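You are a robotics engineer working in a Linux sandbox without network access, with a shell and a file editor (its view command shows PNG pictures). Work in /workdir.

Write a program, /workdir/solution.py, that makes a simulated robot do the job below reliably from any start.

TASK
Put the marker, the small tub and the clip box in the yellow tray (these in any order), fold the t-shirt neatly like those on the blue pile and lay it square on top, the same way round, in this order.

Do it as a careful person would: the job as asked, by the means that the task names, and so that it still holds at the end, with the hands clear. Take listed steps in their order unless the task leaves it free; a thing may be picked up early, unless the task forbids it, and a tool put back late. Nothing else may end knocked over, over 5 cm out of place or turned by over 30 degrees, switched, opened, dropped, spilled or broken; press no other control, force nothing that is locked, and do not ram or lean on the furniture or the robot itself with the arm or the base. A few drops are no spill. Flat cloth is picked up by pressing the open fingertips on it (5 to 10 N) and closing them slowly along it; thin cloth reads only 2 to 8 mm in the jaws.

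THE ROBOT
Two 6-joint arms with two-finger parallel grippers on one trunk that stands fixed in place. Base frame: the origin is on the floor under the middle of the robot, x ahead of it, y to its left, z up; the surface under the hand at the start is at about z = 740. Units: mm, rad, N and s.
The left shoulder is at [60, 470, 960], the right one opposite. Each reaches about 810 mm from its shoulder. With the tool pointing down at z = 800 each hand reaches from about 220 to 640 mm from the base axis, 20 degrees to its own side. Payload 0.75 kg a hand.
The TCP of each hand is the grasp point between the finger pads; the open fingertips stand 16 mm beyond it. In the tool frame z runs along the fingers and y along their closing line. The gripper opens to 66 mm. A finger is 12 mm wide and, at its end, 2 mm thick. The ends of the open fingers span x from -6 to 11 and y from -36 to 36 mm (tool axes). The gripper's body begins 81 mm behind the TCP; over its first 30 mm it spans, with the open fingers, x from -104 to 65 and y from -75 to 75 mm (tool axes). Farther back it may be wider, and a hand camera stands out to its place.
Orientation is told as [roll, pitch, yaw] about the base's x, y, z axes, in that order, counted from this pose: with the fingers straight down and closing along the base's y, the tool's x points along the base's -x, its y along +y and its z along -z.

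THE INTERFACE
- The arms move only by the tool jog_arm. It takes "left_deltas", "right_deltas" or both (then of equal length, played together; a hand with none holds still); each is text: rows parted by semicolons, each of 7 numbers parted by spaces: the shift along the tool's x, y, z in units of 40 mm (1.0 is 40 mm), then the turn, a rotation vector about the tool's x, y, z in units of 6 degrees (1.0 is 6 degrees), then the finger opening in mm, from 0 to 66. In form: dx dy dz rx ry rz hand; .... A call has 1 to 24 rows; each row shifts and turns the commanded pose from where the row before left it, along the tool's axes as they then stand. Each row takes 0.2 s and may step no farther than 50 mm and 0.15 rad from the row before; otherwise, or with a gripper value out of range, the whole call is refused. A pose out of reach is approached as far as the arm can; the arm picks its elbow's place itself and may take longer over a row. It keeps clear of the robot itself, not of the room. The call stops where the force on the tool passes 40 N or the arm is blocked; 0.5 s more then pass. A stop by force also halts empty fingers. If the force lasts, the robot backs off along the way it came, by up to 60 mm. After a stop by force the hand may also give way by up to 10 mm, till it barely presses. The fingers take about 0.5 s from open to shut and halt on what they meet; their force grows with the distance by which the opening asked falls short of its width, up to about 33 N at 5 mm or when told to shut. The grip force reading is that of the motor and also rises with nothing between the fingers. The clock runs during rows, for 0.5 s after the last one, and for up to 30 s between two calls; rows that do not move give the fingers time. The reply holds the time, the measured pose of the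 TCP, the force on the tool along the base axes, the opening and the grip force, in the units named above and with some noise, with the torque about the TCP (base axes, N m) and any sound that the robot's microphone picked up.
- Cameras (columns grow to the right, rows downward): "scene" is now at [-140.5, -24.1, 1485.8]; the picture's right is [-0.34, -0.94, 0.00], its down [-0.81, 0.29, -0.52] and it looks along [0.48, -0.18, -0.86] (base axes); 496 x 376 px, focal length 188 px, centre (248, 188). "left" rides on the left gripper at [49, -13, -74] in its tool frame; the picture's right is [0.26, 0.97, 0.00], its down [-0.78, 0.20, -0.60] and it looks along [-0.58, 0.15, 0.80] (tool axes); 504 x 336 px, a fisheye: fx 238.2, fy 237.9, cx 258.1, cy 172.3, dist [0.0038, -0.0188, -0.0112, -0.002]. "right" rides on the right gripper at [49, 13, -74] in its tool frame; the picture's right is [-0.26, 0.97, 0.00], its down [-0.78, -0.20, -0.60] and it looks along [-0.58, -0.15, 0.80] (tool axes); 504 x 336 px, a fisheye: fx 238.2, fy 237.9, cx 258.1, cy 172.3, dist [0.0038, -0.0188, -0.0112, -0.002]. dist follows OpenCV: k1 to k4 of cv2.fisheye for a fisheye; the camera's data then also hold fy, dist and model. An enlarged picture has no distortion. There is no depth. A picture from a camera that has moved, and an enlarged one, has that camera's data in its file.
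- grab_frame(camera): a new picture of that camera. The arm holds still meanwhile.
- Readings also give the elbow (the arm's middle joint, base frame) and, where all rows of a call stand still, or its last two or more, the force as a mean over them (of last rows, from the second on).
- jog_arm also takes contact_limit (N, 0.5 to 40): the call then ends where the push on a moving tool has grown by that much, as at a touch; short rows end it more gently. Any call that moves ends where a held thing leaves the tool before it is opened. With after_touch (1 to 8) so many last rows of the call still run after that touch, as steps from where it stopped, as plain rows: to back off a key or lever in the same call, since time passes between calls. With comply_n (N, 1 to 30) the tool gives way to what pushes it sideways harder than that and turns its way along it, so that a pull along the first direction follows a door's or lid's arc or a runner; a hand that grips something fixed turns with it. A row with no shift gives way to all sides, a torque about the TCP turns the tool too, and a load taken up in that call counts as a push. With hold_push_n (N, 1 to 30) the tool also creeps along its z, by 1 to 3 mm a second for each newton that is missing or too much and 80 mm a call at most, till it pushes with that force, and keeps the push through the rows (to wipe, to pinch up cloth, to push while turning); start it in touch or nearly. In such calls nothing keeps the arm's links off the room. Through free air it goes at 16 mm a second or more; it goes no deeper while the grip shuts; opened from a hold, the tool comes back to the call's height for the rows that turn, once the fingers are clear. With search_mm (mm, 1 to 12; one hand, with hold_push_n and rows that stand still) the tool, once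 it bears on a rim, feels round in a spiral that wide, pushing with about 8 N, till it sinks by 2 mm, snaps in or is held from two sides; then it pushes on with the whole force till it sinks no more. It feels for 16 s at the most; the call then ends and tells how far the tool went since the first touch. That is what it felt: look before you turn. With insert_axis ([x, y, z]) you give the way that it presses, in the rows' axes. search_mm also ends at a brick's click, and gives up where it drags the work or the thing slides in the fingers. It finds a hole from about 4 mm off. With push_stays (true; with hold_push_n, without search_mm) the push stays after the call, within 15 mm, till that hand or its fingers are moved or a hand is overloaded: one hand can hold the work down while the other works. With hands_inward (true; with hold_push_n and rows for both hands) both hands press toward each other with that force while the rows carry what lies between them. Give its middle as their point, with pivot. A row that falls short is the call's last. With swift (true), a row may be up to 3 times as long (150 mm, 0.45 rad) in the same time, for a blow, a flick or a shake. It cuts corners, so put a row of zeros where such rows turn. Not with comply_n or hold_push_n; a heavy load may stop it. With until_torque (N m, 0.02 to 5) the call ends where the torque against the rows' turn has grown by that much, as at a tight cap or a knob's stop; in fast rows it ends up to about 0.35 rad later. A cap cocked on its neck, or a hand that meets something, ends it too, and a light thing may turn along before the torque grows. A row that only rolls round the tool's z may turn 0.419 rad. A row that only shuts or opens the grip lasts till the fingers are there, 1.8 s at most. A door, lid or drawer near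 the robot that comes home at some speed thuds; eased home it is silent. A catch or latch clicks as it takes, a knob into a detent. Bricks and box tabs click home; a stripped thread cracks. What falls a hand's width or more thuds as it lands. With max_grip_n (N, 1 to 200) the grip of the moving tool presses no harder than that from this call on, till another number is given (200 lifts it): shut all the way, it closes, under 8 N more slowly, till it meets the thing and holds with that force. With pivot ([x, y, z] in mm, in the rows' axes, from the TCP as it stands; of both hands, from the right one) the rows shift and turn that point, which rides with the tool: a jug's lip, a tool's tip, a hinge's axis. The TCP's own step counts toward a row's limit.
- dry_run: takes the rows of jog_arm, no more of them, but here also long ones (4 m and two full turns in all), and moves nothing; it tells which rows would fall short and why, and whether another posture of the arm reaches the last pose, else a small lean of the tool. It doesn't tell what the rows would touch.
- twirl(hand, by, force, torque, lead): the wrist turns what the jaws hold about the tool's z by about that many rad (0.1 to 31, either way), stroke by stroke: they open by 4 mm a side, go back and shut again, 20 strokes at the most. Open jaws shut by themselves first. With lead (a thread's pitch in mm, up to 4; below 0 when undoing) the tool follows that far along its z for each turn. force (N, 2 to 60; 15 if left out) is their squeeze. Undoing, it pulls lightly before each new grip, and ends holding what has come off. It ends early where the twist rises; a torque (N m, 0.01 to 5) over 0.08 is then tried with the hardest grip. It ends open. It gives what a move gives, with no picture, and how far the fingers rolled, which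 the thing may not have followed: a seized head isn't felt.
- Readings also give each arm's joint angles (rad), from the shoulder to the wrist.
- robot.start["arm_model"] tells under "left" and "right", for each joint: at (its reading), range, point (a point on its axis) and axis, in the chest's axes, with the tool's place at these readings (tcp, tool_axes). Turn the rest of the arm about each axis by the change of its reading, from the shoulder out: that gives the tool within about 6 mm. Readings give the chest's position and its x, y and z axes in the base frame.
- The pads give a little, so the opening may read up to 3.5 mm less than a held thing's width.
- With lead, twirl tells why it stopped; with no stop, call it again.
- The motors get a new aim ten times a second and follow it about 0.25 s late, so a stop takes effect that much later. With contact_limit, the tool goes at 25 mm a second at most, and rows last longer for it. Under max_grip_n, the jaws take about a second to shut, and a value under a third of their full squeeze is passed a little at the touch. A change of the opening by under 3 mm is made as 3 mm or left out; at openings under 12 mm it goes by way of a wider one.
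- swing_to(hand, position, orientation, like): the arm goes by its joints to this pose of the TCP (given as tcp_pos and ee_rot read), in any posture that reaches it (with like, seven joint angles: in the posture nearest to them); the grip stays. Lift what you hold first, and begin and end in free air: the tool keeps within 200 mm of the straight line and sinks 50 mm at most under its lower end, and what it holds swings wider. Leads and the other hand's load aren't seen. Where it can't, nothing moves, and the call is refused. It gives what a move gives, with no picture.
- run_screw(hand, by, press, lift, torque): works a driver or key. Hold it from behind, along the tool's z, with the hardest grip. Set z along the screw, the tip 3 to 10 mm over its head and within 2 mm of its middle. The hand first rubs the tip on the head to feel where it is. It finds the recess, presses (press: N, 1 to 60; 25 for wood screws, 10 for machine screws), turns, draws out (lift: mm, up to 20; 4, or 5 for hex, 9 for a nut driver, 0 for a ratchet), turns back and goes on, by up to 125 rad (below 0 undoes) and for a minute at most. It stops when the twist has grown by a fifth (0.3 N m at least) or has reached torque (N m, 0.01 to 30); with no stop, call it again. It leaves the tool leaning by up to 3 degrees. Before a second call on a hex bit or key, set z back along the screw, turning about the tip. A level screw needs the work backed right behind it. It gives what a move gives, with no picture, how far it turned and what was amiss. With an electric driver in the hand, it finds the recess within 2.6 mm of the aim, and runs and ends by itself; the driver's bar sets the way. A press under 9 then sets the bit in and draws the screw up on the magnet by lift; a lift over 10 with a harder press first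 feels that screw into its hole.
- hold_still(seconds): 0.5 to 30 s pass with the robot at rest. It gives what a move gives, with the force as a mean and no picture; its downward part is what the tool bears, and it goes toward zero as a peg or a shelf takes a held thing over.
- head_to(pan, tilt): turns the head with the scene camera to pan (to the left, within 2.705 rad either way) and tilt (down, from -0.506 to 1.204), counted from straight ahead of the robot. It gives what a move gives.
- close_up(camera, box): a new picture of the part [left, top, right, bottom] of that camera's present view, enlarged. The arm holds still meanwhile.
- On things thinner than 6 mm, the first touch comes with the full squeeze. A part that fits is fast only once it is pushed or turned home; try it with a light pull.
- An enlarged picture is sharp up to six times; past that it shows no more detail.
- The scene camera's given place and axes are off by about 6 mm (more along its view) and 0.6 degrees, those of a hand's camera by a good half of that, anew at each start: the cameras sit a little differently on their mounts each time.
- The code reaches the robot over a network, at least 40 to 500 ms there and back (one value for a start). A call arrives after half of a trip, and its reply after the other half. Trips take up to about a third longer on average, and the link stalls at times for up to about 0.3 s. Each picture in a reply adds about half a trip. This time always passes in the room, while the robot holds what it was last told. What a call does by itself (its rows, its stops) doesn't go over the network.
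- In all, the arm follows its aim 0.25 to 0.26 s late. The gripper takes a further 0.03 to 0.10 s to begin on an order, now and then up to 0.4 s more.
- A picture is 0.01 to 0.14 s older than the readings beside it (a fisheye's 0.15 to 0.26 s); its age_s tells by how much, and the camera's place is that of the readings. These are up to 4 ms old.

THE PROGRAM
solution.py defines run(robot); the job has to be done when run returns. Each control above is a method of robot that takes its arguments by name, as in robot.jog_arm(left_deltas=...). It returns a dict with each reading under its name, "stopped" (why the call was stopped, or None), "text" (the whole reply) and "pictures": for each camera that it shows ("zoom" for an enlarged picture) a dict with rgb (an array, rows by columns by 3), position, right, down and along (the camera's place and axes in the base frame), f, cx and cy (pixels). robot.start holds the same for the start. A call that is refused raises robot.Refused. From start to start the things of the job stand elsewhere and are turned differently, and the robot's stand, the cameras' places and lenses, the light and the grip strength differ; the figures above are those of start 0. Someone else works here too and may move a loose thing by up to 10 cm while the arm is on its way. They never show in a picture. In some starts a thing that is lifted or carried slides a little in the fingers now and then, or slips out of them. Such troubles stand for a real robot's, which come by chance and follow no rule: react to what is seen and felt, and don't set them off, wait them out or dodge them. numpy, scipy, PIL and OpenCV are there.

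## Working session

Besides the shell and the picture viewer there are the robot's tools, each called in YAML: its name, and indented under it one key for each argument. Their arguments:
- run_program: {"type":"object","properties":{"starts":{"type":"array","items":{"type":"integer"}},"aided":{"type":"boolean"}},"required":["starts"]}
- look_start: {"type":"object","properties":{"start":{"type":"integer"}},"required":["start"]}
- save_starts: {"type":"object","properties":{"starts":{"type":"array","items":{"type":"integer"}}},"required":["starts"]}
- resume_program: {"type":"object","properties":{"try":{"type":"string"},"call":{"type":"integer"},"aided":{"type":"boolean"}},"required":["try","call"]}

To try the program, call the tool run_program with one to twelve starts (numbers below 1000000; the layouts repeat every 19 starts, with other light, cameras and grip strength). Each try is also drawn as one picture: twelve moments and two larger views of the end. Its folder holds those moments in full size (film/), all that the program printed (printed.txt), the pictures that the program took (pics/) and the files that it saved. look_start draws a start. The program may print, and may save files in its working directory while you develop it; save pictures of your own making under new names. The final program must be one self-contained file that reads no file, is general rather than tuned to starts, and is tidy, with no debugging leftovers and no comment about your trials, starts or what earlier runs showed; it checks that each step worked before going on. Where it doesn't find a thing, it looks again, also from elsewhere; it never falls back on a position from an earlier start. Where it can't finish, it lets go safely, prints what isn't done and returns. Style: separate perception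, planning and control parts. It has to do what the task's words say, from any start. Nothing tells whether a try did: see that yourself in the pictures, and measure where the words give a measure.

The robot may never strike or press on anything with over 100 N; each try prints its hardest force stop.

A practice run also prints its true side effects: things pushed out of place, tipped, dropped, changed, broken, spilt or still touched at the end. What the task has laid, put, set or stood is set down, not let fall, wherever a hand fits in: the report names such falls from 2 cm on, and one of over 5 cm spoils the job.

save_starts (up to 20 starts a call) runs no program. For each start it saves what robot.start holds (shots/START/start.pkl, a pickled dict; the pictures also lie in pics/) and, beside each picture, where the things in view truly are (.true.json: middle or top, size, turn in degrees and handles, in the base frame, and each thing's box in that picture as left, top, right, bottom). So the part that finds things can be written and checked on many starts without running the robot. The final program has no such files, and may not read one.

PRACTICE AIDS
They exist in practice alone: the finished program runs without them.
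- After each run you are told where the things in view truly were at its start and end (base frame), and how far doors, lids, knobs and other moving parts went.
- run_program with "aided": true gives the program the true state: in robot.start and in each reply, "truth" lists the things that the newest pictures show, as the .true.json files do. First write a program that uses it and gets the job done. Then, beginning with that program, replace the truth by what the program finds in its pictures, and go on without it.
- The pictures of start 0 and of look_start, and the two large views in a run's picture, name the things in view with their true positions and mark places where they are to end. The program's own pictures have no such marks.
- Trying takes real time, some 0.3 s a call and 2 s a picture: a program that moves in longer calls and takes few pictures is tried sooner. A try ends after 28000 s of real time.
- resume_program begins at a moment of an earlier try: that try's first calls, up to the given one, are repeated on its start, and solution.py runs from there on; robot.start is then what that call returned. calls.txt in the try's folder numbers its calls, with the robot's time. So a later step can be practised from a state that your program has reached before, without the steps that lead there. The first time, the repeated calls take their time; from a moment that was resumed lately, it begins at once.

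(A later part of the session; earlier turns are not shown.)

```bash
cd /workdir; cat p/e_steps.py
```

```text
# ---------------------------------------------------------------- control: the tray and the small things

class Tidying:
    """Fills the tray, and slides it out of the shirt's way and back."""

    def __init__(self, body):
        self.body = body
        self.home = None

    def find(self, kind, near=(520, 180), radius=450):
        """Looks with the scene camera, then with the hands out of its way, then with the left hand's camera."""
        body = self.body
        frame = locate(kind, body.look(near, radius))
        if frame:
            return frame
        body.shift([LEFT], vec(0, 0, max(TABLE + 150 - body.tip(LEFT)[2], 0)))
        body.park(aside=[LEFT])
        for xy in ((480, 200), (700, 380), (650, -50)):
            frame = frame or locate(kind, body.look(xy, 400))
        for xy in ((420, 250), (600, 300), (600, 100), (420, 50)):
            if not frame:
                body.move({LEFT: [(at(xy, 260), -30, UPRIGHT)]}, speed=400)
                frame = locate(kind, body.look_from(LEFT))
        if not frame:
            raise Failure(f'the {kind.name} is not to be seen')
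        return frame

    def hover(self, item, frame, others):
        """Follows the thing from above until it has lain still for two looks; gives the grasp."""
        body, still = self.body, 0
        grasp = plan_grasp(item, frame, others)
        body.move({LEFT: [grasp.above(160)]}, speed=500, opening=item.opening)
        for _ in range(12):
            body.move({LEFT: [grasp.above(80)]})
            body.settle([LEFT], within=4)
            seen = locate(item.kind, body.look_from(LEFT)) or self.find(item.kind)
            still = still + 1 if seen.near(frame, 4 if still else 10, 180 if item.kind is TUB else 8, 180) else 0
            if not still:
                grasp = plan_grasp(item, seen, others)
            else:
                grasp = replace(grasp, xy=grasp.xy + seen.origin - frame.origin)
            frame = seen
            if still == 2:
                return grasp
        raise Failure(f'the {item.kind.name} does not lie still')

    def holds(self, item):
        return abs(self.body.width(LEFT) - item.width) < 7

    def put_in(self, item, frame, others):
        """One try; whether it worked shows at the next look."""
        body = self.body
        grasp = self.hover(item, frame, others)
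        if body.move({LEFT: [grasp.above(55), grasp.above(item.height)]}, speed=100):
            body.fingers([LEFT], [0], max_grip_n=15)
        height = body.tip(LEFT)[2] - TABLE
        if self.holds(item) and body.move({LEFT: [grasp.above(height + 80)]}, speed=150):
            goal = grasp
            with suppress(Failure):
                goal = plan_set_down(item, grasp, self.find(TRAY))
            if self.holds(item) and body.move({LEFT: [goal.above(height + 75)]}, speed=200) and self.holds(item):
                body.move({LEFT: [goal.above(height + 40)]})
                body.settle([LEFT])
                body.move({LEFT: [goal.above(height + TRAY_FLOOR - 2)]}, speed=60)
        self.release()

    def release(self):
        body = self.body
        body.fingers([LEFT], [min(body.width(LEFT) + 14, OPEN)] * 2)
        arm = body.arms[LEFT]
        body.move({LEFT: [(arm.tip - 25 * arm.axes[:, 2],), (at(arm.tip - 25 * arm.axes[:, 2], 140),)]})
        body.park()

    def fill(self):
        for rounds_left in range(7, -1, -1):
            camera = self.body.look((520, 180), 450)
            places = {kind: locate(kind, camera) or self.find(kind) for kind in (TRAY, TUB, BOX, MARKER)}
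            outside = [item for item in ITEMS if not lies_in(places[TRAY], item.kind, places[item.kind])]
            if not outside:
                return
            if rounds_left:
                frame = places.pop(outside[0].kind)
                self.put_in(outside[0], frame, places.items())
        raise Failure(f'the {outside[0].kind.name} could not be put in the tray')

    def slide(self, goal):
        """Takes the tray by its left wall and slides it to the goal."""
        body = self.body
        for tries_left in range(4, -1, -1):
            tray = self.find(TRAY, self.find(TRAY).origin, 250)
            if tray.near(goal, 12, 5, 180):
                return
            if not tries_left:
                raise Failure('the tray does not go to its place')
            yaw = wrap(tray.angle - 45, 180) + 45
            handle = Frame(tray.origin, yaw).place(TRAY_HANDLE)
            body.move({LEFT: [(at(handle, 130), yaw, UPRIGHT)]}, speed=400, opening=30)
            body.move({LEFT: [(at(handle, 60),)]})
            body.settle([LEFT])
            if body.move({LEFT: [(at(handle, 12),)]}, speed=100):
                body.fingers([LEFT], [0], max_grip_n=200)
                if 1 < body.width(LEFT) < 7:
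                    body.move({LEFT: [(at(goal.place(TRAY_HANDLE), 14), goal.angle)]}, speed=120)
                    body.settle([LEFT], within=5, tries=1)
            self.release()

    def clear_away(self):
        self.home = self.find(TRAY)
        self.slide(TRAY_ASIDE)

    def put_back(self):
        if not self.home:
            return
        way = np.linspace(TRAY_ASIDE.origin, self.home.origin, 30)
        if is_blue(TABLE_MAP.view([self.body.look((520, 180), 450)]))[tuple(TABLE_MAP.cell(way).T[::-1].astype(int))].sum() > 2:
            raise Failure('the t-shirt lies in its way')
        self.slide(self.home)


# ---------------------------------------------------------------- control: the pile

class Pile:
    """Keeps track of the pile by the print on top of it, draws it between the hands and pushes it back."""

    def __init__(self, body):
        self.body = body
        self.home = self.frame = None
        self.print_height, self.from_print = PILE_HEIGHT - 5, ((0, PILE_LENGTH / 2), 0.0)

    def prints(self, cameras):
        return find_prints(TABLE_MAP, TABLE_MAP.view(cameras, TABLE + self.print_height))

    def candidates(self, cameras):
        frames = [frame.moved(*self.from_print) for frame in self.prints(cameras)]
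        return [frame for frame in frames if abs(wrap(frame.angle)) < 60]

    def find(self, near=None):
        """The pile's frame, with its origin in the middle."""
        body = self.body
        body.park(aside=[RIGHT] if near is None or near[1] < -400 else [])
        found = [] if near is None else self.candidates([body.look(near, 320)])
        if not found:
            body.park(aside=HANDS)
            found = self.candidates(body.survey())
        if not found:
            raise Failure('the pile is not to be seen')
        self.frame = min(found, key=lambda frame: frame.origin[1])
        self.home = self.home or self.frame
        return self.frame

    def covered_by(self, shirt, height):
        """From now on the pile is known by the print of the shirt that lies on it."""
        self.print_height, self.from_print = height, (shirt.local(self.frame.origin), self.frame.angle - shirt.angle)

    def footprint(self, margin):
        return np.all(abs(self.frame.local(TABLE_MAP.xy)) < vec(PILE_HALF, PILE_LENGTH / 2) + margin, -1)

    def draw(self, goal, grips):
        """Presses the fingertips on its top at grips (u, v) and moves them."""
        body, hands = self.body, list(grips)
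        places = {hand: self.frame.place(grip) for hand, grip in grips.items()}
        yaws = {hand: azimuth(hand, xy) if len(hands) > 1 else 20 for hand, xy in places.items()}
        body.move({hand: [(at(xy, 170), yaws[hand], level_tilt(hand, at(xy, PILE_HEIGHT), yaws[hand])[0])]
                   for hand, xy in places.items()}, speed=500, opening=20 if len(hands) > 1 else OPEN)
        body.move({hand: [(at(xy, PILE_HEIGHT + 26),)] for hand, xy in places.items()})
        body.settle(hands)
        body.move({hand: [(at(xy, PILE_HEIGHT - 1),)] for hand, xy in places.items()}, speed=100)
        body.fingers(hands, [body.arms[hands[0]].opening] * 4, hold_push_n=8, insert_axis=body.down(hands))
        if all(abs(body.tip(hand)[2] - TABLE - PILE_HEIGHT) < 12 for hand in hands):
            body.move({hand: [(at(goal.place(grip), body.arms[hand].tip[2] - TABLE), yaws[hand] + goal.angle - self.frame.angle)]
                       for hand, grip in grips.items()}, speed=120, hold_push_n=8, insert_axis=body.down(hands))
        for hand in hands:
            body.adopt(hand, turned=False)
        body.shift(hands, vec(0, 0, 120))
        body.resync(hands)

    def fetch(self):
        self.find(self.frame.origin)
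        for tries in range(5):
            if self.frame.near(PILE_BETWEEN, *((15, 4) if tries < 2 else (25, 8))):
                return
            if tries < 4:
                within_reach = self.frame.near(PILE_BETWEEN, 70, 45)
                self.draw(PILE_BETWEEN, {LEFT: (90, 110), RIGHT: (-60, -70)} if within_reach else {RIGHT: (106, 45)})
                self.find(PILE_BETWEEN.origin)
        raise Failure('the pile does not come between the hands')

    def push(self, hand, path):
        body = self.body

        def pose(frame, back, height):
            return at(frame.place((back, 0)), height), frame.angle - 90, -28 * frame.axes[0]

        body.move({hand: [pose(path[0], 50, 180)]}, speed=500, opening=OPEN)
        body.move({hand: [pose(path[0], 42, 45)]})
        body.settle([hand], within=4)
        if body.move({hand: [pose(path[0], 40, 10)]}, speed=100):
            body.settle([hand], tries=1)
            body.move({hand: [pose(frame, 2, 10) for frame in path]}, speed=110)
        arm = body.arms[hand]
        body.move({hand: [(arm.tip + vec(*path[-1].axes[0] * 30, 8),), (arm.tip + vec(*path[-1].axes[0] * 45, 180),)]})

    def put_back(self):
        if not self.home:
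            return
        self.find(self.frame.origin)
        for _ in range(6):
            left_of_home = self.home.local(self.frame.origin)[0]
            if left_of_home < 12:
                break
            hand = LEFT if self.frame.origin[1] > -215 else RIGHT
            path, end = plan_push(self.frame, self.home, self.frame.origin[1] + 270 if hand == LEFT else 1000)
            self.push(hand, path)
            self.find(end.origin)
        if not self.frame.near(self.home, 40, 22):
            raise Failure('the pile is not back in its place')


# ---------------------------------------------------------------- control: the shirt

class Folding:
    """Shakes the shirt out, folds it across and lays it on the pile."""

    def __init__(self, body, pile):
        self.body, self.pile = body, pile

    def see(self, height, angle=None):
        """The cloth, and the shirt's frame if it lies face up and smooth with its collar toward about that angle."""
        body = self.body
        body.park()
        rgb = TABLE_MAP.view([body.look((500, y), 420) for y in (-300, 250)], TABLE + height)
        cloth = Cloth(TABLE_MAP, rgb, self.pile.footprint(25))
        for rough in find_prints(TABLE_MAP, rgb) if angle else []:
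            if abs(wrap(rough.angle - angle)) < 35:
                shirt, share = cloth.fit(NECK, Frame(rough.origin, angle + wrap(rough.angle - angle)))
                if share > 0.5:
                    return cloth, shirt
        return cloth, None

    def pinch(self, holds, enough, onward=None, clear=28):
        """Pinches the cloth up at holds (xy, yaw).  A hand that gets less than enough between its fingers tries again,
        by onward farther on.  Gives the holds as they were taken."""
        body, holds, hands = self.body, dict(holds), list(holds)
        opening, push = 56, 10
        body.move({hand: [(at(xy, 130), yaw, level_tilt(hand, at(xy), yaw)[0])] for hand, (xy, yaw) in holds.items()},
                  speed=500, opening=opening)
        for tries_left in (2, 1, 0):
            body.move({hand: [(at(holds[hand][0], clear),)] for hand in hands}, opening=opening)
            body.settle(hands)
            body.move({hand: [(at(holds[hand][0], 2),)] for hand in hands}, speed=100)
            pressing = dict(hold_push_n=push, insert_axis=body.down(hands))
            for _ in range(3):
                before = {hand: body.tip(hand)[2] for hand in hands}
                body.fingers(hands, [opening] * 3, **pressing)
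                if all(body.state[hand + '_force'][2] > 0.6 * push or before[hand] - body.tip(hand)[2] < 1.5 for hand in hands):
                    break
            body.fingers(hands, [0, 0], max_grip_n=200, **pressing)
            body.shift(hands, vec(0, 0, 55), speed=80)
            body.resync(hands)
            hands = [hand for hand in hands if body.width(hand) < enough[hand]]
            if not hands or not tries_left:
                break
            opening, push = 62, 12
            body.fingers(hands, [opening] * 2)
            for hand in hands:
                holds[hand] = holds[hand][0] + (onward or {}).get(hand, 0), holds[hand][1]
        self.check_hold()
        return holds

    def check_hold(self):
        if min(self.body.width(hand) for hand in HANDS) < 1.2:
            raise Mishap('the t-shirt is not in both hands')

    def carry(self, paths, speed):
        done = self.body.move(paths, speed=speed)
        self.check_hold()
        if not done:
            raise Mishap('the hands were stopped with the t-shirt')

    def let_go(self, opening, away=(0, 0)):
        body = self.body
        body.fingers(HANDS, [opening] * 2)
        body.move({hand: [(body.arms[hand].tip + vec(*away, 50),), (body.arms[hand].tip + vec(*away, 70) * 2,)] for hand in HANDS},
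                  speed=200)

    def put_down(self):
        """Lays whatever the hands still hold on the table."""
        body = self.body
        for hand in HANDS:
            if body.width(hand) < 1.2:
                body.fingers([hand], [40])
                body.shift([hand], vec(0, 0, max(TABLE + 200 - body.tip(hand)[2], 0)))
        holding = [hand for hand in HANDS if body.arms[hand].opening == 0]
        if holding:
            middle = np.mean([body.tip(hand) for hand in holding], 0)
            body.shift(holding, vec(np.clip(middle[0], 450, 520) - middle[0], 0, 0))
            floor = 90 if self.pile.frame and self.pile.frame.origin[1] > -450 else 40
            body.shift(holding, vec(0, 0, TABLE + floor - min(body.tip(hand)[2] for hand in holding)), speed=150)
            body.fingers(holding, [40] * 2)
            body.shift(holding, vec(0, 0, 140))

    def shake_out(self):
        cloth, _ = self.see(4)
        holds = {hand: cloth.outermost_hold(HOLD_DIRECTIONS[hand], 56) for hand in HANDS}
        holds = self.pinch({hand: (xy, level_yaw(hand, xy, yaw - 180)) for hand, (xy, yaw) in holds.items()},
                           {LEFT: 1.5, RIGHT: 1.5}, clear=35)
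        for paths, speed in zip(plan_shaking(holds), (400, 240, 240)):
            self.carry(paths, speed)
        self.let_go(40, (-8, 0))
        cloth, shirt = self.see(4, 100)
        if not shirt or np.median(cloth.end(shirt, [(u, 100) for u in (-75, 0, 75)], (0, 1))) < SHIRT_LENGTH - 170:
            raise Mishap('the t-shirt does not lie open')
        return shirt

    def fold_across(self, shirt):
        turn, draw = plan_cross_fold(self.pinch(plan_cross_holds(shirt), {LEFT: 2.8, RIGHT: 2.8}))
        self.carry(turn, 220)
        self.body.fingers(HANDS, [0] * 2)
        self.carry(draw, 170)
        self.let_go(22)
        self.see_folded()

    def see_folded(self):
        """The frame of the cross-folded shirt and its length."""
        cloth, shirt = self.see(12, 180)
        if shirt:
            fold = 200 + np.median(cloth.end(shirt, [(u, 200) for u in range(-100, 101, 25)], (0, 1)))
            if abs(fold - PILE_LENGTH) < 50:
                return shirt, fold
        raise Mishap('the t-shirt is not folded across')

    def lay_on_pile(self):
        body, pile = self.body, self.pile
        shirt, fold = self.see_folded()
        holds = self.pinch(plan_side_holds(shirt, fold), {LEFT: 2.6, RIGHT: 5.0}, {RIGHT: 18 * shirt.axes[1]})
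        turn, lay = plan_laying(shirt, fold, holds, pile.frame)
        self.carry(turn, 200)
        body.fingers(HANDS, [0] * 3)
        self.carry(lay, 155)
        self.let_go(22, 10 * pile.frame.axes[0])
        body.park()
        height = PILE_HEIGHT + 20
        rgb = TABLE_MAP.view([body.look(at(pile.frame.origin, height), 320)], TABLE + height)
        for laid in find_prints(TABLE_MAP, rgb):
            pile.covered_by(laid, height)
            if pile.frame.near(laid.moved((0, PILE_LENGTH / 2)), 30, 10):
                return
        raise Failure('the t-shirt does not lie square on the pile')

    def run(self):
        for tries_left in (2, 1, 0):
            try:
                self.fold_across(self.shake_out())
                break
            except Mishap:
                if not tries_left:
                    raise
                self.put_down()
        self.pile.fetch()
        self.lay_on_pile()


# ---------------------------------------------------------------- control: the job

def run(robot):
    body = Body(robot)
    tidying, pile = Tidying(body), Pile(body)
    folding = Folding(body, pile)

    def attempt(what, *steps):
        try:
            for step in steps:
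                step()
            return True
        except (Failure, robot.Refused) as trouble:
            print(f'Not done: {what} ({trouble}).')
            with suppress(Failure, robot.Refused):
                folding.put_down()
                body.park()
            return False

    if attempt('the three things are not all in the tray, and the t-shirt is not folded', body.calibrate, tidying.fill):
        attempt('the t-shirt is not folded neatly on the pile', pile.find, tidying.clear_away, folding.run)
        attempt('the pile is not where it stood', pile.put_back)
        attempt('the filled tray is not where it stood', tidying.put_back, tidying.fill)
```

```bash
cd /workdir; cat p/d_ctl.py; cat p/b2_cloth.py
```

```text
# ---------------------------------------------------------------- control: the body

class Arm:
    """What one hand aims at, and the command that was last sent for it."""

    def __init__(self, hand):
        self.hand = hand
        self.tip, self.axes, self.yaw, self.tilt = None, None, 0.0, UPRIGHT
        self.opening = OPEN
        self.sent = None
        self.trim = (np.zeros(3), np.eye(3))


class Body:
    """Moves the hands to true places and takes pictures with true cameras."""

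    ROW_TIME = 0.2
    HEAD = (-0.15, 0.85)

    def __init__(self, robot):
        self.robot, self.state = robot, robot.start
        self.calibration = Calibration()
        self.arms = {hand: Arm(hand) for hand in HANDS}
        self.scene = None
        for hand in HANDS:
            self.adopt(hand)

    # readings

    def reading(self, hand):
        axes = Rotation.from_euler('xyz', self.state[hand + '_ee_rot']).as_matrix() @ TOOL_DOWN
        return vec(*self.state[hand + '_tcp_pos']), axes

    def pose(self, hand):
        """The true fingertips and tool axes."""
        tcp, axes = self.reading(hand)
        matrix, shift = self.calibration.tool_error(hand, tcp, axes)
        return matrix @ (tcp + TCP_TO_TIP * axes[:, 2]) + shift, matrix @ axes

    def tip(self, hand):
        return self.pose(hand)[0]

    def width(self, hand):
        return self.state[hand + '_gripper_width']

    # pictures

    def look(self, centre, radius):
        """An enlarged scene picture of the table round centre."""
        if self.scene is None:
            self.state = self.robot.head_to(pan=self.HEAD[0], tilt=self.HEAD[1])
            self.scene = Camera(self.robot.grab_frame(camera='scene')['pictures']['scene'])
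        point = centre if len(centre) == 3 else at(centre)
        size = vec(*self.scene.rgb.shape[1::-1])
        half = np.minimum(self.scene.focal[0] * radius / self.scene.local(point)[2] * size / size[0], size / 2)
        middle = np.clip(self.scene.project(point), half, size - half)
        reply = self.robot.close_up(camera='scene', box=[int(v) for v in (*(middle - half), *(middle + half))])
        return Camera(reply['pictures']['zoom']).remounted(self.calibration.scene)

    def survey(self):
        return [self.look((560, y), 380) for y in (300, -100, -480, -780)]

    def look_from(self, hand):
        camera = Camera(self.robot.grab_frame(camera=hand)['pictures'][hand]).remounted(self.calibration.mount[hand])
        return camera.carried(*self.calibration.tool_error(hand, *self.reading(hand)))

    # motion

    def command(self, hand, tip, axes):
        """The pose to send, so that the soft arm comes to rest with its fingertips at tip."""
        tcp = tip - TCP_TO_TIP * axes[:, 2]
        matrix, shift = self.calibration.tool_error(hand, tcp, axes)
        sag = 0.02 * max(norm(tcp[:2] - SHOULDER[hand][:2]) - 280, 0)
        trim = self.arms[hand].trim
        return matrix.T @ (tcp - shift) + vec(0, 0, sag) + trim[0], trim[1] @ matrix.T @ axes

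    def adopt(self, hand, turned=True):
        """Takes the place where the hand has got to as its aim and its command."""
        arm = self.arms[hand]
        tcp, axes = self.reading(hand)
        arm.tip, true_axes = self.pose(hand)
        arm.sent = (tcp, axes if turned else arm.sent[1])
        arm.trim = (np.zeros(3), np.eye(3) if turned else arm.trim[1])
        if turned:
            fingers = true_axes[:, 2]
            arm.axes, arm.tilt = true_axes, unit(fingers[:2]) * heading((-fingers[2], norm(fingers[:2])))
            arm.yaw += spin_of(tool_axes(arm.yaw, arm.tilt).T @ true_axes) @ vec(0, 0, -1)

    def send(self, rows, **options):
        """rows: for each hand a list of (tcp, axes, opening).  Tells whether all of them ran."""
        short = set()
        for first in range(0, len(next(iter(rows.values()))), 24):
            texts, turning = {}, {}
            for hand, track in rows.items():
                arm, lines = self.arms[hand], []
                turning[hand] = norm(spin_of(arm.sent[1].T @ track[first:first + 24][-1][1])) > 2
                for tcp, axes, opening in track[first:first + 24]:
                    step = arm.sent[1].T @ (tcp - arm.sent[0]) / 40, spin_of(arm.sent[1].T @ axes) / 6
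                    lines.append(' '.join(f'{v:.5f}' for v in (*step[0], *step[1], opening)))
                    arm.sent, arm.opening = (tcp, axes), opening
                texts[hand + '_deltas'] = ';'.join(lines)
            self.state = self.robot.jog_arm(**texts, **options)
            if self.state['stopped']:
                for hand in rows:
                    self.adopt(hand, turning[hand] or 'measured' in self.state['stopped'])
                return False
            short |= {hand for hand in rows if f'{hand} hand out of reach' in self.state['text']}
        if 'hold_push_n' not in options:
            self.resync(short)
        return True

    def move(self, paths, speed=240.0, opening=None, **options):
        """paths: for each hand equally many way points (tip, yaw, tilt); yaw and tilt may be left out."""
        swift = speed > 245 and not options
        longest, widest = (145.0, 25.0) if swift else (48.0, 8.3)
        rows = {hand: [] for hand in paths}
        for points in zip(*paths.values()):
            last = {hand: rows[hand][-1] if rows[hand] else self.arms[hand].sent for hand in paths}
            legs = {hand: self.leg(hand, last[hand], *point) for hand, point in zip(paths, points)}
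            count = int(np.ceil(max(leg[0] for leg in legs.values()) / (speed * self.ROW_TIME) + 1e-6))
            while True:
                tracks = {hand: [leg[1](k / count) for k in range(1, count + 1)] for hand, leg in legs.items()}
                excess = 0.0
                for hand, track in tracks.items():
                    poses = [last[hand]] + track
                    for a, b in zip(poses, poses[1:]):
                        excess = max(excess, norm(b[0] - a[0]) / longest, norm(spin_of(a[1].T @ b[1])) / widest)
                if excess <= 1:
                    break
                if count > 200:
                    raise Failure('no smooth path for the hands')
                count = int(np.ceil(count * excess))
            for hand, track in tracks.items():
                rows[hand] += [(*pose, self.arms[hand].opening if opening is None else opening) for pose in track]
        return self.send(rows, **(dict(swift=True) if swift else options))

    def leg(self, hand, last, tip, yaw=None, tilt=None):
        """Makes the way point the hand's aim; gives the way's length and the command along it."""
        arm = self.arms[hand]
        start = vec(*arm.tip, arm.yaw, *arm.tilt)
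        end = vec(*tip, arm.yaw if yaw is None else yaw, *(arm.tilt if tilt is None else tilt))
        tcp, axes = self.command(hand, arm.tip, tool_pose(hand, arm.tip, arm.yaw, arm.tilt))
        leftover = last[0] - tcp, spin_of(last[1] @ axes.T)

        def along(part):
            now = start + (end - start) * part
            tcp, axes = self.command(hand, now[:3], tool_pose(hand, now[:3], now[3], now[4:]))
            return tcp + leftover[0] * (1 - part), spin(leftover[1] * (1 - part)) @ axes

        arm.tip, arm.yaw, arm.tilt = end[:3], end[3], end[4:]
        arm.axes = tool_pose(hand, arm.tip, arm.yaw, arm.tilt)
        return norm(end[:3] - start[:3]), along

    def shift(self, hands, by, **options):
        return self.move({hand: [(self.arms[hand].tip + by,)] for hand in hands}, **options)

    def settle(self, hands, within=3.0, tries=2):
        """Trims the commands until the hands stand where they aim."""
        for _ in range(tries):
            off = []
            for hand in hands:
                arm = self.arms[hand]
                tip, axes = self.pose(hand)
                turn = spin_of(arm.axes @ axes.T)
                if norm(arm.tip - tip) > within or norm(turn) > 0.5 * within:
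                    arm.trim = (limited(arm.trim[0] + arm.tip - tip, 30),
                                spin(limited(spin_of(spin(turn) @ arm.trim[1]), 4)))
                    off.append(hand)
            if not off:
                return
            self.shift(off, np.zeros(3))

    def resync(self, hands, posture=None):
        """Sends the pose anew as a whole, since pressing or falling short leaves the robot's own command unknown."""
        for hand in hands:
            tcp, axes = self.arms[hand].sent
            orientation = Rotation.from_matrix(axes @ TOOL_DOWN).as_euler('xyz')
            try:
                self.state = self.robot.swing_to(hand=hand, position=tcp.tolist(), orientation=orientation.tolist(),
                                                 like=posture or self.state[hand + '_joint angles'])
            except self.robot.Refused:
                self.adopt(hand)

    def swing(self, hand, tip, yaw):
        """Goes by the joints, into the posture with the elbow up and the forearm unrolled."""
        arm = self.arms[hand]
        arm.tip, arm.yaw, arm.tilt, arm.trim = tip, yaw, UPRIGHT, (np.zeros(3), np.eye(3))
        arm.axes = tool_pose(hand, tip, yaw)
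        arm.sent = self.command(hand, tip, arm.axes)
        self.resync([hand], [float(-SIDE[hand] * np.radians(azimuth(hand, tip))), 0.0, 0.0, 1.4, 0.0, 1.6, 0.0])

    def fingers(self, hands, openings, **options):
        """Rows that stand still, one for each opening."""
        done = self.send({hand: [(*self.arms[hand].sent, float(w)) for w in openings] for hand in hands}, **options)
        if done and 'hold_push_n' in options:
            for hand in hands:
                self.adopt(hand, turned=False)
        return done

    def down(self, hands):
        """Straight down, in the tools' axes."""
        return unit(sum(self.arms[hand].axes.T @ vec(0, 0, -1) for hand in hands)).tolist()

    # hands out of the way, calibration

    def park(self, aside=()):
        """Takes the hands out of the camera's way; those named go beside the trunk."""
        rests = {hand: (vec(130, 720 * SIDE[hand], 1070), 50 * SIDE[hand]) if hand in aside
                 else (vec(340, 480 * SIDE[hand], 980), 0) for hand in HANDS}
        away = {hand: [(*rest, UPRIGHT)] for hand, rest in rests.items() if norm(self.tip(hand) - rest[0]) > 40}
        if away:
            self.move(away, speed=600)
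        for hand in away:
            if norm(self.tip(hand) - rests[hand][0]) > 60:
                self.swing(hand, *rests[hand])

    def calibrate(self):
        """Looks at the table with all three cameras; the stands are (x, y, z, yaw, lean) of the left hand."""
        stands = [(350, 400, 985, 0, 0), (550, 300, 985, 50, 0), (550, 300, 985, -70, 0), (570, 170, 985, -35, 25),
                  (330, 150, 985, -30, 0), (450, 300, 940, 0, -20), (650, 400, 965, 0, 20)]
        for hand in HANDS:
            self.swing(hand, vec(130, 720 * SIDE[hand], 1070), 50 * SIDE[hand])
        views, shots = self.survey(), []
        for lower in (0, 40):
            for x, y, z, yaw, lean in stands:
                tips = {hand: vec(x, y * SIDE[hand], z - lower) for hand in HANDS}
                self.move({hand: [(tip, yaw * SIDE[hand], lean * toward(azimuth(hand, tip)))] for hand, tip in tips.items()}, speed=400)
                self.fingers(HANDS, [OPEN] * 2)
                shots += [(hand, *self.reading(hand), self.look_from(hand)) for hand in HANDS]
            if self.calibration.solve(views, shots):
                return self.park()
        raise Failure('the cameras do not agree on where the table is')


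# ---------------------------------------------------------------- perception: cloth

def edge_points(*lines):
    """Points along lines of (u, v) corners that run round the cloth with u growing at the collar,
    and the directions into the cloth."""
    points, inward = [], []
    for line in lines:
        for a, b in zip(np.array(line, float), np.array(line[1:], float)):
            count = max(int(norm(b - a) / 6), 1)
            points += list(a + np.outer(np.arange(count) + 0.5, b - a) / count)
            inward += [unit(vec(a[1] - b[1], b[0] - a[0]))] * count
    return np.array(points), np.array(inward)


SHIRT_LENGTH = 681.0
SHOULDER_LINE = [(0, 23), (45, 17), (77, 0), (86, 17), (170, 48)]
NECK = edge_points([(-u, v) for u, v in SHOULDER_LINE[::-1]], SHOULDER_LINE)
PRINT_LENGTH, PRINT_PLACE, PRINT_SLANT = 143.0, vec(-3.5, 189), 1.6
PILE_HALF, PILE_LENGTH, PILE_HEIGHT = 143.0, 372.0, 39.0
TABLE_MAP = Map((170, TABLE_BACK), (TABLE_RIGHT, TABLE_LEFT + 25), 1.25)


def find_prints(grid, rgb):
    """The frames, with their origin between the collar's tips, of all shirts whose chest print lies flat in view."""
    red, _, blue = channels(rgb)
    cloth = is_blue(rgb)
    if not cloth.any():
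        return []
    ink = ndimage.binary_fill_holes(cloth) & ~cloth & (red > 1.3 * np.median(red[cloth]))
    white, orange = ink & (blue > 0.85 * red), ink & (blue < 0.75 * red)
    gap = np.ones((int(11 / grid.step),) * 2)
    frames = []
    for word in blobs(cv2.morphologyEx(white.astype(np.uint8), cv2.MORPH_CLOSE, gap), 1200 / grid.step ** 2):
        middle, along, length = main_axis(grid.xy[word & white & (red > 0.6 * np.percentile(red[word & white], 90))])
        frame = Frame(middle, along + 90)
        small_print = frame.local(grid.xy[orange])
        small_print = small_print[norm(small_print) < 70]
        if abs(length - PRINT_LENGTH) < 30 and len(small_print):
            frames.append(Frame(middle, wrap(frame.angle + PRINT_SLANT + 180 * (np.median(small_print[:, 1]) < 0))).moved(-PRINT_PLACE))
    return frames


class Cloth:
    """The outline of the largest piece of blue cloth in a view from above."""

    def __init__(self, grid, rgb, ignore=False):
        self.grid = grid
        parts = blobs(is_blue(rgb) & ~np.asarray(ignore), 10000 / grid.step ** 2)
        if not parts:
            raise Failure('the t-shirt is not to be seen')
        self.mask = ndimage.binary_fill_holes(parts[0])
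        self.depth = grid.step * (ndimage.distance_transform_edt(self.mask) - ndimage.distance_transform_edt(~self.mask)
                                  - self.mask + 0.5)

    def inside(self, xy):
        """How far inside the outline the points lie."""
        return self.grid.read(self.depth, np.atleast_2d(xy))

    def fit(self, edge, rough):
        """The frame near the rough one in which the edge lies on the outline, and the share of the edge that does."""
        def frame(values):
            return rough.moved(PRINT_PLACE + values[:2], values[2]).moved(-PRINT_PLACE)

        fit = least_squares(lambda values: np.r_[self.inside(frame(values).place(edge[0])), values * vec(0.7, 0.1, 1.5)],
                            np.zeros(3), loss='cauchy', f_scale=4)
        return frame(fit.x), np.mean(abs(fit.fun[:-3]) < 6)

    def end(self, frame, starts, way):
        """For each start (u, v), how far the cloth goes on from there in the direction way of the frame."""
        steps = np.arange(0.0, 600.0)
        return np.array([steps[np.argmax(self.inside(frame.place(start + np.outer(steps, way))) < 0)] for start in starts])

    def outermost_hold(self, direction, opening):
        """The place farthest out in the direction where both open fingertips stand on the cloth, and the hand's yaw."""
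        places = self.grid.xy[(self.depth > 9) & (self.depth < 60) & (self.grid.xy[..., 0] > TABLE_FRONT + 35)]
        best = (-np.inf,)
        for yaw in direction + np.arange(-90.0, 90.0, 5.0):
            spread = opening / 2 * toward(yaw + 90)
            margin = np.minimum(self.inside(places + spread), self.inside(places - spread))
            merit = places @ toward(direction) + 2 * np.minimum(margin, 11)
            best = max(best, (merit.max(), *places[np.argmax(merit)], yaw))
        return vec(*best[1:3]), best[3]
```

```bash
cd /workdir; cat p/x_dbg.py p/x_var.py; cat mk.sh; cat mock.py; cat tmp/fin.py tmp/lays.py; ls runs; ls runs/021* | head -30
```

```text
import time, pickle, os
IDS={0: [354.1, 222.8, 1072.1, 329.2, -130.4, 1048.8], 1: [305.0, 737.0, 983.3, 329.9, -128.7, 998.6], 2: [450.2, 300.6, 998.9, 283.9, -59.3, 1045.0], 3: [367.2, 200.7, 1031.5, 277.9, -83.5, 1074.4], 4: [417.5, 282.0, 1011.6, 330.4, -127.6, 1036.7], 5: [369.7, 194.3, 1008.8, 335.3, -113.4, 996.2], 6: [356.6, 218.8, 1002.2, 281.6, -70.2, 1080.9], 7: [385.3, 249.2, 1050.6, 282.7, -64.9, 1040.4], 8: [260.1, 128.5, 1080.5, 341.7, -92.0, 995.2], 9: [378.4, 177.3, 1003.9, 341.7, -93.5, 1040.7], 10: [356.9, 217.4, 1002.0, 279.7, -76.4, 1082.1], 11: [301.1, 187.9, 1089.4, 337.8, -105.3, 1031.4], 12: [359.2, 214.0, 1019.8, 341.0, -95.0, 1002.4], 13: [307.2, 177.3, 1090.3, 282.4, -65.7, 1086.2], 14: [358.5, 216.1, 993.2, 344.2, -82.5, 996.6], 15: [362.2, 208.7, 1004.9, 335.0, -114.7, 1001.7], 16: [406.9, 212.5, 993.4, 343.2, -87.0, 1009.6], 17: [354.7, 221.9, 1019.4, 278.6, -80.2, 1084.8], 18: [300.9, 744.0, 1068.7, 333.3, -119.1, 985.3]}
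import builtins
_LOG=open('log.txt','w'); _T0=time.time(); _N=[0]
np.set_printoptions(precision=1,suppress=True,linewidth=200)
def log(*a): builtins.print(*a,file=_LOG,flush=True)
def start_id(robot):
    v=np.array(robot.start['left_tcp_pos']+robot.start['right_tcp_pos'])
    return min(IDS,key=lambda i:np.linalg.norm(v-IDS[i]))
_send=Body.send
def _logged(s,rows,**o):
    ok=_send(s,rows,**o); r=s.state
    ex=[l for l in r['text'].split('\n') if 'reach' in l or 'sound' in l or 'heard' in l]
    log(f"  #{s.robot.n} t={r['t']:.1f} r={time.time()-_T0:.0f} n={len(next(iter(rows.values())))}",{k:v for k,v in o.items()},*[f"{h[0].upper()}{s.tip(h).round()} e{(s.tip(h)-s.arms[h].tip).round()} a{spin_of(s.pose(h)[1]@s.arms[h].axes.T).round()} F{np.round(r[h+'_force'])} w{s.width(h)}" for h in rows],r['stopped'] or '',*ex)
    return ok
Body.send=_logged
class Spy:
    def __init__(s,r): s.r=r; s.truth=r.start.get('truth'); s.n=0
    def __getattr__(s,k):
        f=getattr(s.r,k)
        if k in('start','Refused'): return f
        def g(**kw):
            s.n+=1; o=f(**kw)
            if k in('grab_frame','close_up'): s.truth=o.get('truth')
            return o
        return g
_init=Body.__init__
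Body.__init__=lambda s,r:_init(s,Spy(r))
def truth(b,name,key='centre'):
    for t in b.robot.truth or []:
        if t['name']==name and key in t: return t
def save(name,obj):
    _N[0]+=1; fn=f'm{_N[0]:02d}_{name}'
    if isinstance(obj,np.ndarray): cv2.imwrite(fn+'.png',obj[:,:,::-1])
    else: pickle.dump(obj,open(fn+'.pkl','wb'))
def note(b,name):
    log('##',name,'call',b.robot.n,'t',b.state['t'],'real',round(time.time()-_T0))
def show(x):
    if isinstance(x,Frame): return f'F({x.origin[0]:.0f},{x.origin[1]:.0f};{x.angle:.1f})'
    if isinstance(x,(tuple,list)): return '('+', '.join(map(show,x))+')'
    if isinstance(x,dict): return '{'+', '.join(f'{k}:{show(v)}' for k,v in x.items())+'}'
    if isinstance(x,(Kind,)): return x.name
    if isinstance(x,Item): return x.kind.name
    if isinstance(x,float): return f'{x:.1f}'
    return str(x)[:90]
def trace(cls,name,after=None,args=True):
    f=getattr(cls,name)
    def g(s,*a,**k):
        b=getattr(s,'body',s); note(b,f'{cls.__name__}.{name} '+(show(a) if args else ''))
        try: o=f(s,*a,**k)
        except Exception as e:
            log('!!',cls.__name__,name,repr(e)); raise
        log('=>',name,show(o))
        if after: after(s,b,o,*a)
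        return o
    setattr(cls,name,g)
_look=Body.look; LOOKS=[]
def _keep(s,c,r):
    cam=_look(s,c,r); LOOKS.append(dict(cam=cam.__dict__,truth=s.robot.truth)); return cam
Body.look=_keep
def piles(b):
    P=sorted([t for t in b.robot.truth or [] if t['name'].startswith('folded')],key=lambda t:-t['centre'][2])
    log('PILE',[(t['centre'],t['yaw']+90) for t in P])
def _seen(s,b,o,*a):
    save('see',LOOKS[-2:]); 
    if DRAW: save('top',WIDE.view([as_cam(l) for l in LOOKS[-2:]],TABLE+a[0]))
def as_cam(l):
    c=object.__new__(Camera); c.__dict__.update(l['cam']); return c
WIDE=Map((170,940),(-640,560),1.5); DRAW=True
def _piled(s,b,o,*a): piles(b); save('pile',LOOKS[-1])
trace(Body,'calibrate',lambda s,b,o:save('cal',(b.calibration.scene,b.calibration.arm,b.calibration.mount)))
for n in 'find hover fill slide'.split(): trace(Tidying,n)
trace(Tidying,'put_in',args=False)
trace(Pile,'find',_piled)
for n in 'draw push put_back'.split(): trace(Pile,n)
trace(Folding,'see',_seen)
for n in 'pinch shake_out fold_across see_folded put_down lay_on_pile'.split(): trace(Folding,n)
_covered=Pile.covered_by
def _cov(s,shirt,h):
    save('final',LOOKS[-1]); log('LAID',show(shirt),'print in pile frame',s.frame.local(shirt.origin)+vec(0,186),round(shirt.angle-s.frame.angle,1)); _covered(s,shirt,h)
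Pile.covered_by=_cov
_run=run
def run(robot):
    if 'variant' in globals(): variant(start_id(robot))
    _run(robot); log('END',round(time.time()-_T0))
STARTS=[0,2,3,4,6,7,9,10,11,12,13,16]
K=[0]
def variant(st): K[0]=STARTS.index(st) if st in STARTS else 0
BACK=[(-120,165),(-70,130),(15,85),(90,52),(121,32)]
def both(f,a,b): return {RIGHT:f(a),LEFT:f(b)}
PATHS={
 'N':{RIGHT:[(88,502),(60,478),(-75,345),(-150,272),(-150,180),(-100,135),(10,85),(90,52),(121,32)],
      LEFT:[(70,502),(30,478),(-125,345),(-178,275),(-158,180),(-102,135),(10,85),(90,52),(121,32)]},
 'D270':both(lambda u:[(80,470),(-50,290),(u,270),(-160,215)]+BACK,-225,-210),
 'D230':both(lambda u:[(80,470),(-20,250),(u,230),(-170,200)]+BACK,-255,-230),
 'D310':both(lambda u:[(80,470),(-40,320),(u,310),(-170,250),(-135,180)]+BACK[1:],-200,-190),
 'H270':both(lambda u:[(80,470),(-50,290),(u,270),(-150,245),(-100,195),(0,115),(90,55),(121,32)],-225,-210)}
def reachable(path,lay):
    out=[]
    for u,h in path:
        while True:
            tip=lay.over_pile({LEFT:[(u,h)]})[LEFT][0][0]
            if norm(tip-SHOULDER[LEFT])<797: break
            u+=3
        out.append((u,h))
    return out
def lay_on_pile(self):
    body, pile = self.body, self.pile
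    shirt, fold = self.see_folded()
    holds = self.pinch(plan_side_holds(shirt, fold), {LEFT: 2.6, RIGHT: 5.0}, {RIGHT: 18 * shirt.axes[1]})
    lay=Laying(shirt,fold,holds,pile.frame); log('PILEFRAME',show(pile.frame))
    self.carry(lay.turn(), 200)
    body.look(at(pile.frame.origin,50),320)
    names=list(PATHS); k=K[0]%5
    for i,n in enumerate(names[k:]+names[:k]):
        if i: self.carry(lay.over_pile({h:[(60,230),(100,540)] for h in HANDS}),220)
        body.fingers(HANDS,[0]*3)
        P=dict(PATHS[n]); P[LEFT]=reachable(P[LEFT],lay); log('LAY',n,P[LEFT])
        self.carry(lay.over_pile(P),155)
        body.look(at(pile.frame.origin,50),320); save('lay'+n,LOOKS[-1])
    self.let_go(22, 10 * pile.frame.axes[0])
    body.park()
    height = PILE_HEIGHT + 20
    rgb = TABLE_MAP.view([body.look(at(pile.frame.origin, height), 320)], TABLE + height)
    for laid in find_prints(TABLE_MAP, rgb): pile.covered_by(laid, height)
Folding.lay_on_pile=lay_on_pile
trace(Folding,'lay_on_pile')
#!/bin/bash
cd /workdir/p; cat "$@" > ../solution.py; python3 -c "import ast;ast.parse(open('../solution.py').read())"
import sys,os,pickle,json,runpy,numpy as np,glob,cv2
from scipy.spatial.transform import Rotation as Rot
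from viz import load
R0=np.diag([-1.,1,-1])
class Refused(Exception): pass
class Mock:
    Refused=Refused
    def __init__(s,st):
        s.start=pickle.load(open(f'/workdir/shots/{st}/start.pkl','rb')); s.truth=json.load(open(f'/workdir/shots/{st}/pics/000_scene.true.json'))['things']; s.start['truth']=s.truth
        s.p={h:np.array(s.start[h+'_tcp_pos']) for h in('left','right')}; s.R={h:Rot.from_euler('xyz',s.start[h+'_ee_rot']).as_matrix()@R0 for h in s.p}; s.w={h:66 for h in s.p}; s.t=0; s.held=0; s.stage='table'
        s.z=[load(f) for f in sorted(glob.glob('/workdir/runs/008_start0/pics/*zoom.png'))]; s.k=0; s.j6={h:None for h in s.p}
    def rep(s):
        r=dict(s.start,stopped=None,t=s.t,pictures={},text='')
        for h in s.p: r.update({h+'_tcp_pos':list(s.p[h]),h+'_ee_rot':list(Rot.from_matrix(s.R[h]@R0).as_euler('xyz')),h+'_gripper_width':max(s.w[h],s.held),h+'_finger_force':33 if s.w[h]<4 else 0})
        return r
    def jog_arm(s,swift=False,**k):
        for h in s.p:
            if h+'_deltas' not in k: continue
            rows=np.array([[float(x) for x in r.split()] for r in k[h+'_deltas'].split(';')]); assert len(rows)<=24
            worst=(0,); bad=None
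            for r in rows:
                m=3 if swift else 1
                assert np.linalg.norm(r[:3])*40<=50*m and np.linalg.norm(r[3:6])*np.radians(6)<=.15*m and 0<=r[6]<=66,r
                s.p[h]=s.p[h]+s.R[h]@r[:3]*40; s.R[h]=s.R[h]@Rot.from_rotvec(r[3:6]*np.radians(6)).as_matrix(); s.w[h]=r[6]
                d=np.linalg.norm(s.p[h]-200*s.R[h][:,2]-[60,470 if h=='left' else -470,960])
                sh=np.array([60,470 if h=='left' else -470,960.]); J=G['joint_axes'](h,s.p[h],s.R[h]); a5=J[4][0]
                j6=np.degrees(np.arctan2(np.cross(a5,s.R[h][:,1])@s.R[h][:,2],a5@s.R[h][:,1]))
                if s.j6[h] is not None: j6=s.j6[h]+(j6-s.j6[h]+180)%360-180
                s.j6[h]=j6; j5=np.degrees(np.arccos(np.clip(J[3][0]@s.R[h][:,2],-1,1))); j4=np.degrees(np.arccos(np.clip(a5@J[1][0],-1,1)))
                if abs(j6)>168 or j5<12 or j5>124 or j4>100: bad=(round(j4),round(j5),round(j6),s.p[h].round().tolist())
                worst=max(worst,(d,tuple(s.p[h].round().tolist())))
            if bad: print('JOINT',h,bad,'t',round(s.t))
            if worst[0]>603: print('REACH',h,worst[1],round(worst[0]),'t',round(s.t))
        s.t+=.2*len(rows)+.7; return s.rep()
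    def swing_to(s,hand,position,orientation,like=None): s.j6[hand]=s.j6[hand] if like else None; s.p[hand]=np.array(position); s.R[hand]=Rot.from_euler('xyz',orientation).as_matrix()@R0; return s.rep()
    def head_to(s,**k): return s.rep()
    def hold_still(s,**k): return s.rep()
    def grab_frame(s,camera): return dict(pictures={camera:load('/workdir/runs/003_start0/pics/010_scene.png') if camera=='scene' else s.start['pictures'][camera]},truth=s.truth)
    def close_up(s,camera,box):
        assert 0<=box[0]<box[2]<=496 and 0<=box[1]<box[3]<=376,box
        s.k+=1; z=s.z[(s.k-1)%4] if s.stage=='table' else s.stage[s.k%len(s.stage)]
        return dict(pictures={'zoom':z},truth=s.truth)
os.makedirs('tmp/mock',exist_ok=True); os.chdir('tmp/mock')
for st in sys.argv[1:]:
    g={'__name__':'sol'}; exec(compile(open('/workdir/solution.py').read(),'/workdir/solution.py','exec'),g); g['Calibration'].solve=lambda *a:True
    G=g; m=Mock(int(st)); g['M']=m; g['load']=load; exec(open('/workdir/fake.py').read(),g)
    g['run'](m); print(st,'ok',round(m.t))
import sys; sys.path.insert(0,'.')
from meas import *
# fin.py RUN [starts]
run=sys.argv[1]
ds=sorted(glob.glob(f'runs/{run}*'),key=lambda d:int(re.findall(r'start(\d+)',d)[0]))
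if len(sys.argv)>2: ds=[d for d in ds if re.findall(r'start(\d+)',d)[0] in sys.argv[2].split(',')]
ims=[];lab=[]
for d in ds:
    s=re.findall(r'start(\d+)',d)[0]
    f=glob.glob(d+'/m*_final.pkl')
    if not f: continue
    c,T=cam(f[-1]); P=[t for t in T if t['name'].startswith('folded')]
    t=[t for t in T if t['name']=='work t-shirt'][0]
    if P:
        p=max(P,key=lambda t:t['centre'][2])
        if p['centre'][2]<760: print('only bottom')
    else:
        last=[x for x in sorted(glob.glob(d+'/m*_pile.pkl')) if x<f[-1]][-1]
        p=max([t for t in cam(last)[1] if t['name'].startswith('folded')],key=lambda t:t['centre'][2])
    fr=Frame(p['centre'][:2],p['yaw']+90); fr=Frame(fr.place((0,-186)),fr.angle)
    print(s,'top',t['top_z']-779,'corners',fr.local(t['corners']).round().tolist(),'own',fr.local(t['own_corners']).round().tolist())
    ims.append(box(framed(c,fr,792))); lab.append(s)
print(t)
cv2.imwrite('tmp/b.png',sheet(ims,4,lab))
import sys; sys.path.insert(0,'.')
from meas import *
# lays.py RUN starts
run=sys.argv[1]
ds=sorted(glob.glob(f'runs/{run}*'),key=lambda d:int(re.findall(r'start(\d+)',d)[0]))
if len(sys.argv)>2: ds=[d for d in ds if re.findall(r'start(\d+)',d)[0] in sys.argv[2].split(',')]
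ims=[];lab=[]; N=int(sys.argv[3]) if len(sys.argv)>3 else 6
for d in ds:
    s=re.findall(r'start(\d+)',d)[0]
    F=sorted(glob.glob(d+'/m*_lay*.pkl'))+glob.glob(d+'/m*_final.pkl')[-1:]
    if not F: continue
    last=[x for x in sorted(glob.glob(d+'/m*_pile.pkl')) if x<F[0]][-1]
    p=max([t for t in cam(last)[1] if t['name'].startswith('folded')],key=lambda t:t['centre'][2])
    fr=Frame(p['centre'][:2],p['yaw']+90); fr=Frame(fr.place((0,-186)),fr.angle)
    for f in F:
        c,T=cam(f); t=[t for t in T if t['name']=='work t-shirt'][0]; n=f.split('_')[-1][:-4]
        print(s,n,'top',t['top_z']-779,'corners',fr.local(t['corners']).round().astype(int).tolist(),'own',fr.local(t['own_corners']).round().astype(int).tolist())
        kw=dict(U=(215,-215),V=(-50,430),s=1.35)
        ims.append(box(np.clip(framed(c,fr,795,**kw)*1.3,0,255).astype(np.uint8),**kw)); lab.append(s+' '+n)
    while len(ims)%N: ims.append(ims[-1]*0); lab.append('')
cv2.imwrite('tmp/b.png',sheet(ims,N,lab))
002_start1
003_start0
004_start0
005_start0
005_start5
005_start8
006_start0
006_start2
006_start3
006_start4
006_start6
006_start7
007_start0
007_start10
007_start11
007_start12
007_start2
007_start3
007_start4
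007_start6
007_start7
007_start9
008_start0
008_start3
008_start5
008_start8
009_start0
009_start2
009_start3
009_start4
009_start6
009_start7
010_start0
010_start2
010_start3
010_start4
010_start6
010_start7
011_start0
011_start2
011_start3
011_start4
011_start6
011_start7
011_start8
011_start9
012_start0
012_start2
012_start3
012_start4
012_start6
012_start7
013_start0
013_start2
013_start3
013_start4
013_start6
013_start7
014_start0
014_start10
014_start11
014_start12
014_start13
014_start16
014_start2
014_start3
014_start4
014_start6
014_start7
014_start9
015_start0
015_start10
015_start2
015_start6
015_start7
015_start9
016_start0
017_start10
018_start7
019_start0
019_start10
019_start11
019_start12
019_start13
019_start16
019_start2
019_start3
019_start4
019_start6
019_start7
019_start9
020_start0
020_start10
020_start11
020_start12
020_start13
020_start16
020_start2
020_start3
020_start4
020_start6
020_start7
020_start9
021_start0
021_start10
021_start11
021_start12
021_start13
021_start16
021_start2
021_start3
021_start4
021_start6
021_start7
021_start9
runs/021_start0:
calls.txt
film
film.png
log.txt
m01_cal.pkl
m02_pile.pkl
m03_see.pkl
m04_top.png
m05_see.pkl
m06_top.png
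m07_see.pkl
m08_top.png
m09_pile.pkl
m10_pile.pkl
m11_see.pkl
m12_top.png
m13_layN.pkl
m14_layD270.pkl
m15_layD230.pkl
m16_layD310.pkl
m17_layH270.pkl
m18_final.pkl
m19_pile.pkl
m20_pile.pkl
m21_pile.pkl
m22_pile.pkl
pics
printed.txt
solution.py
```

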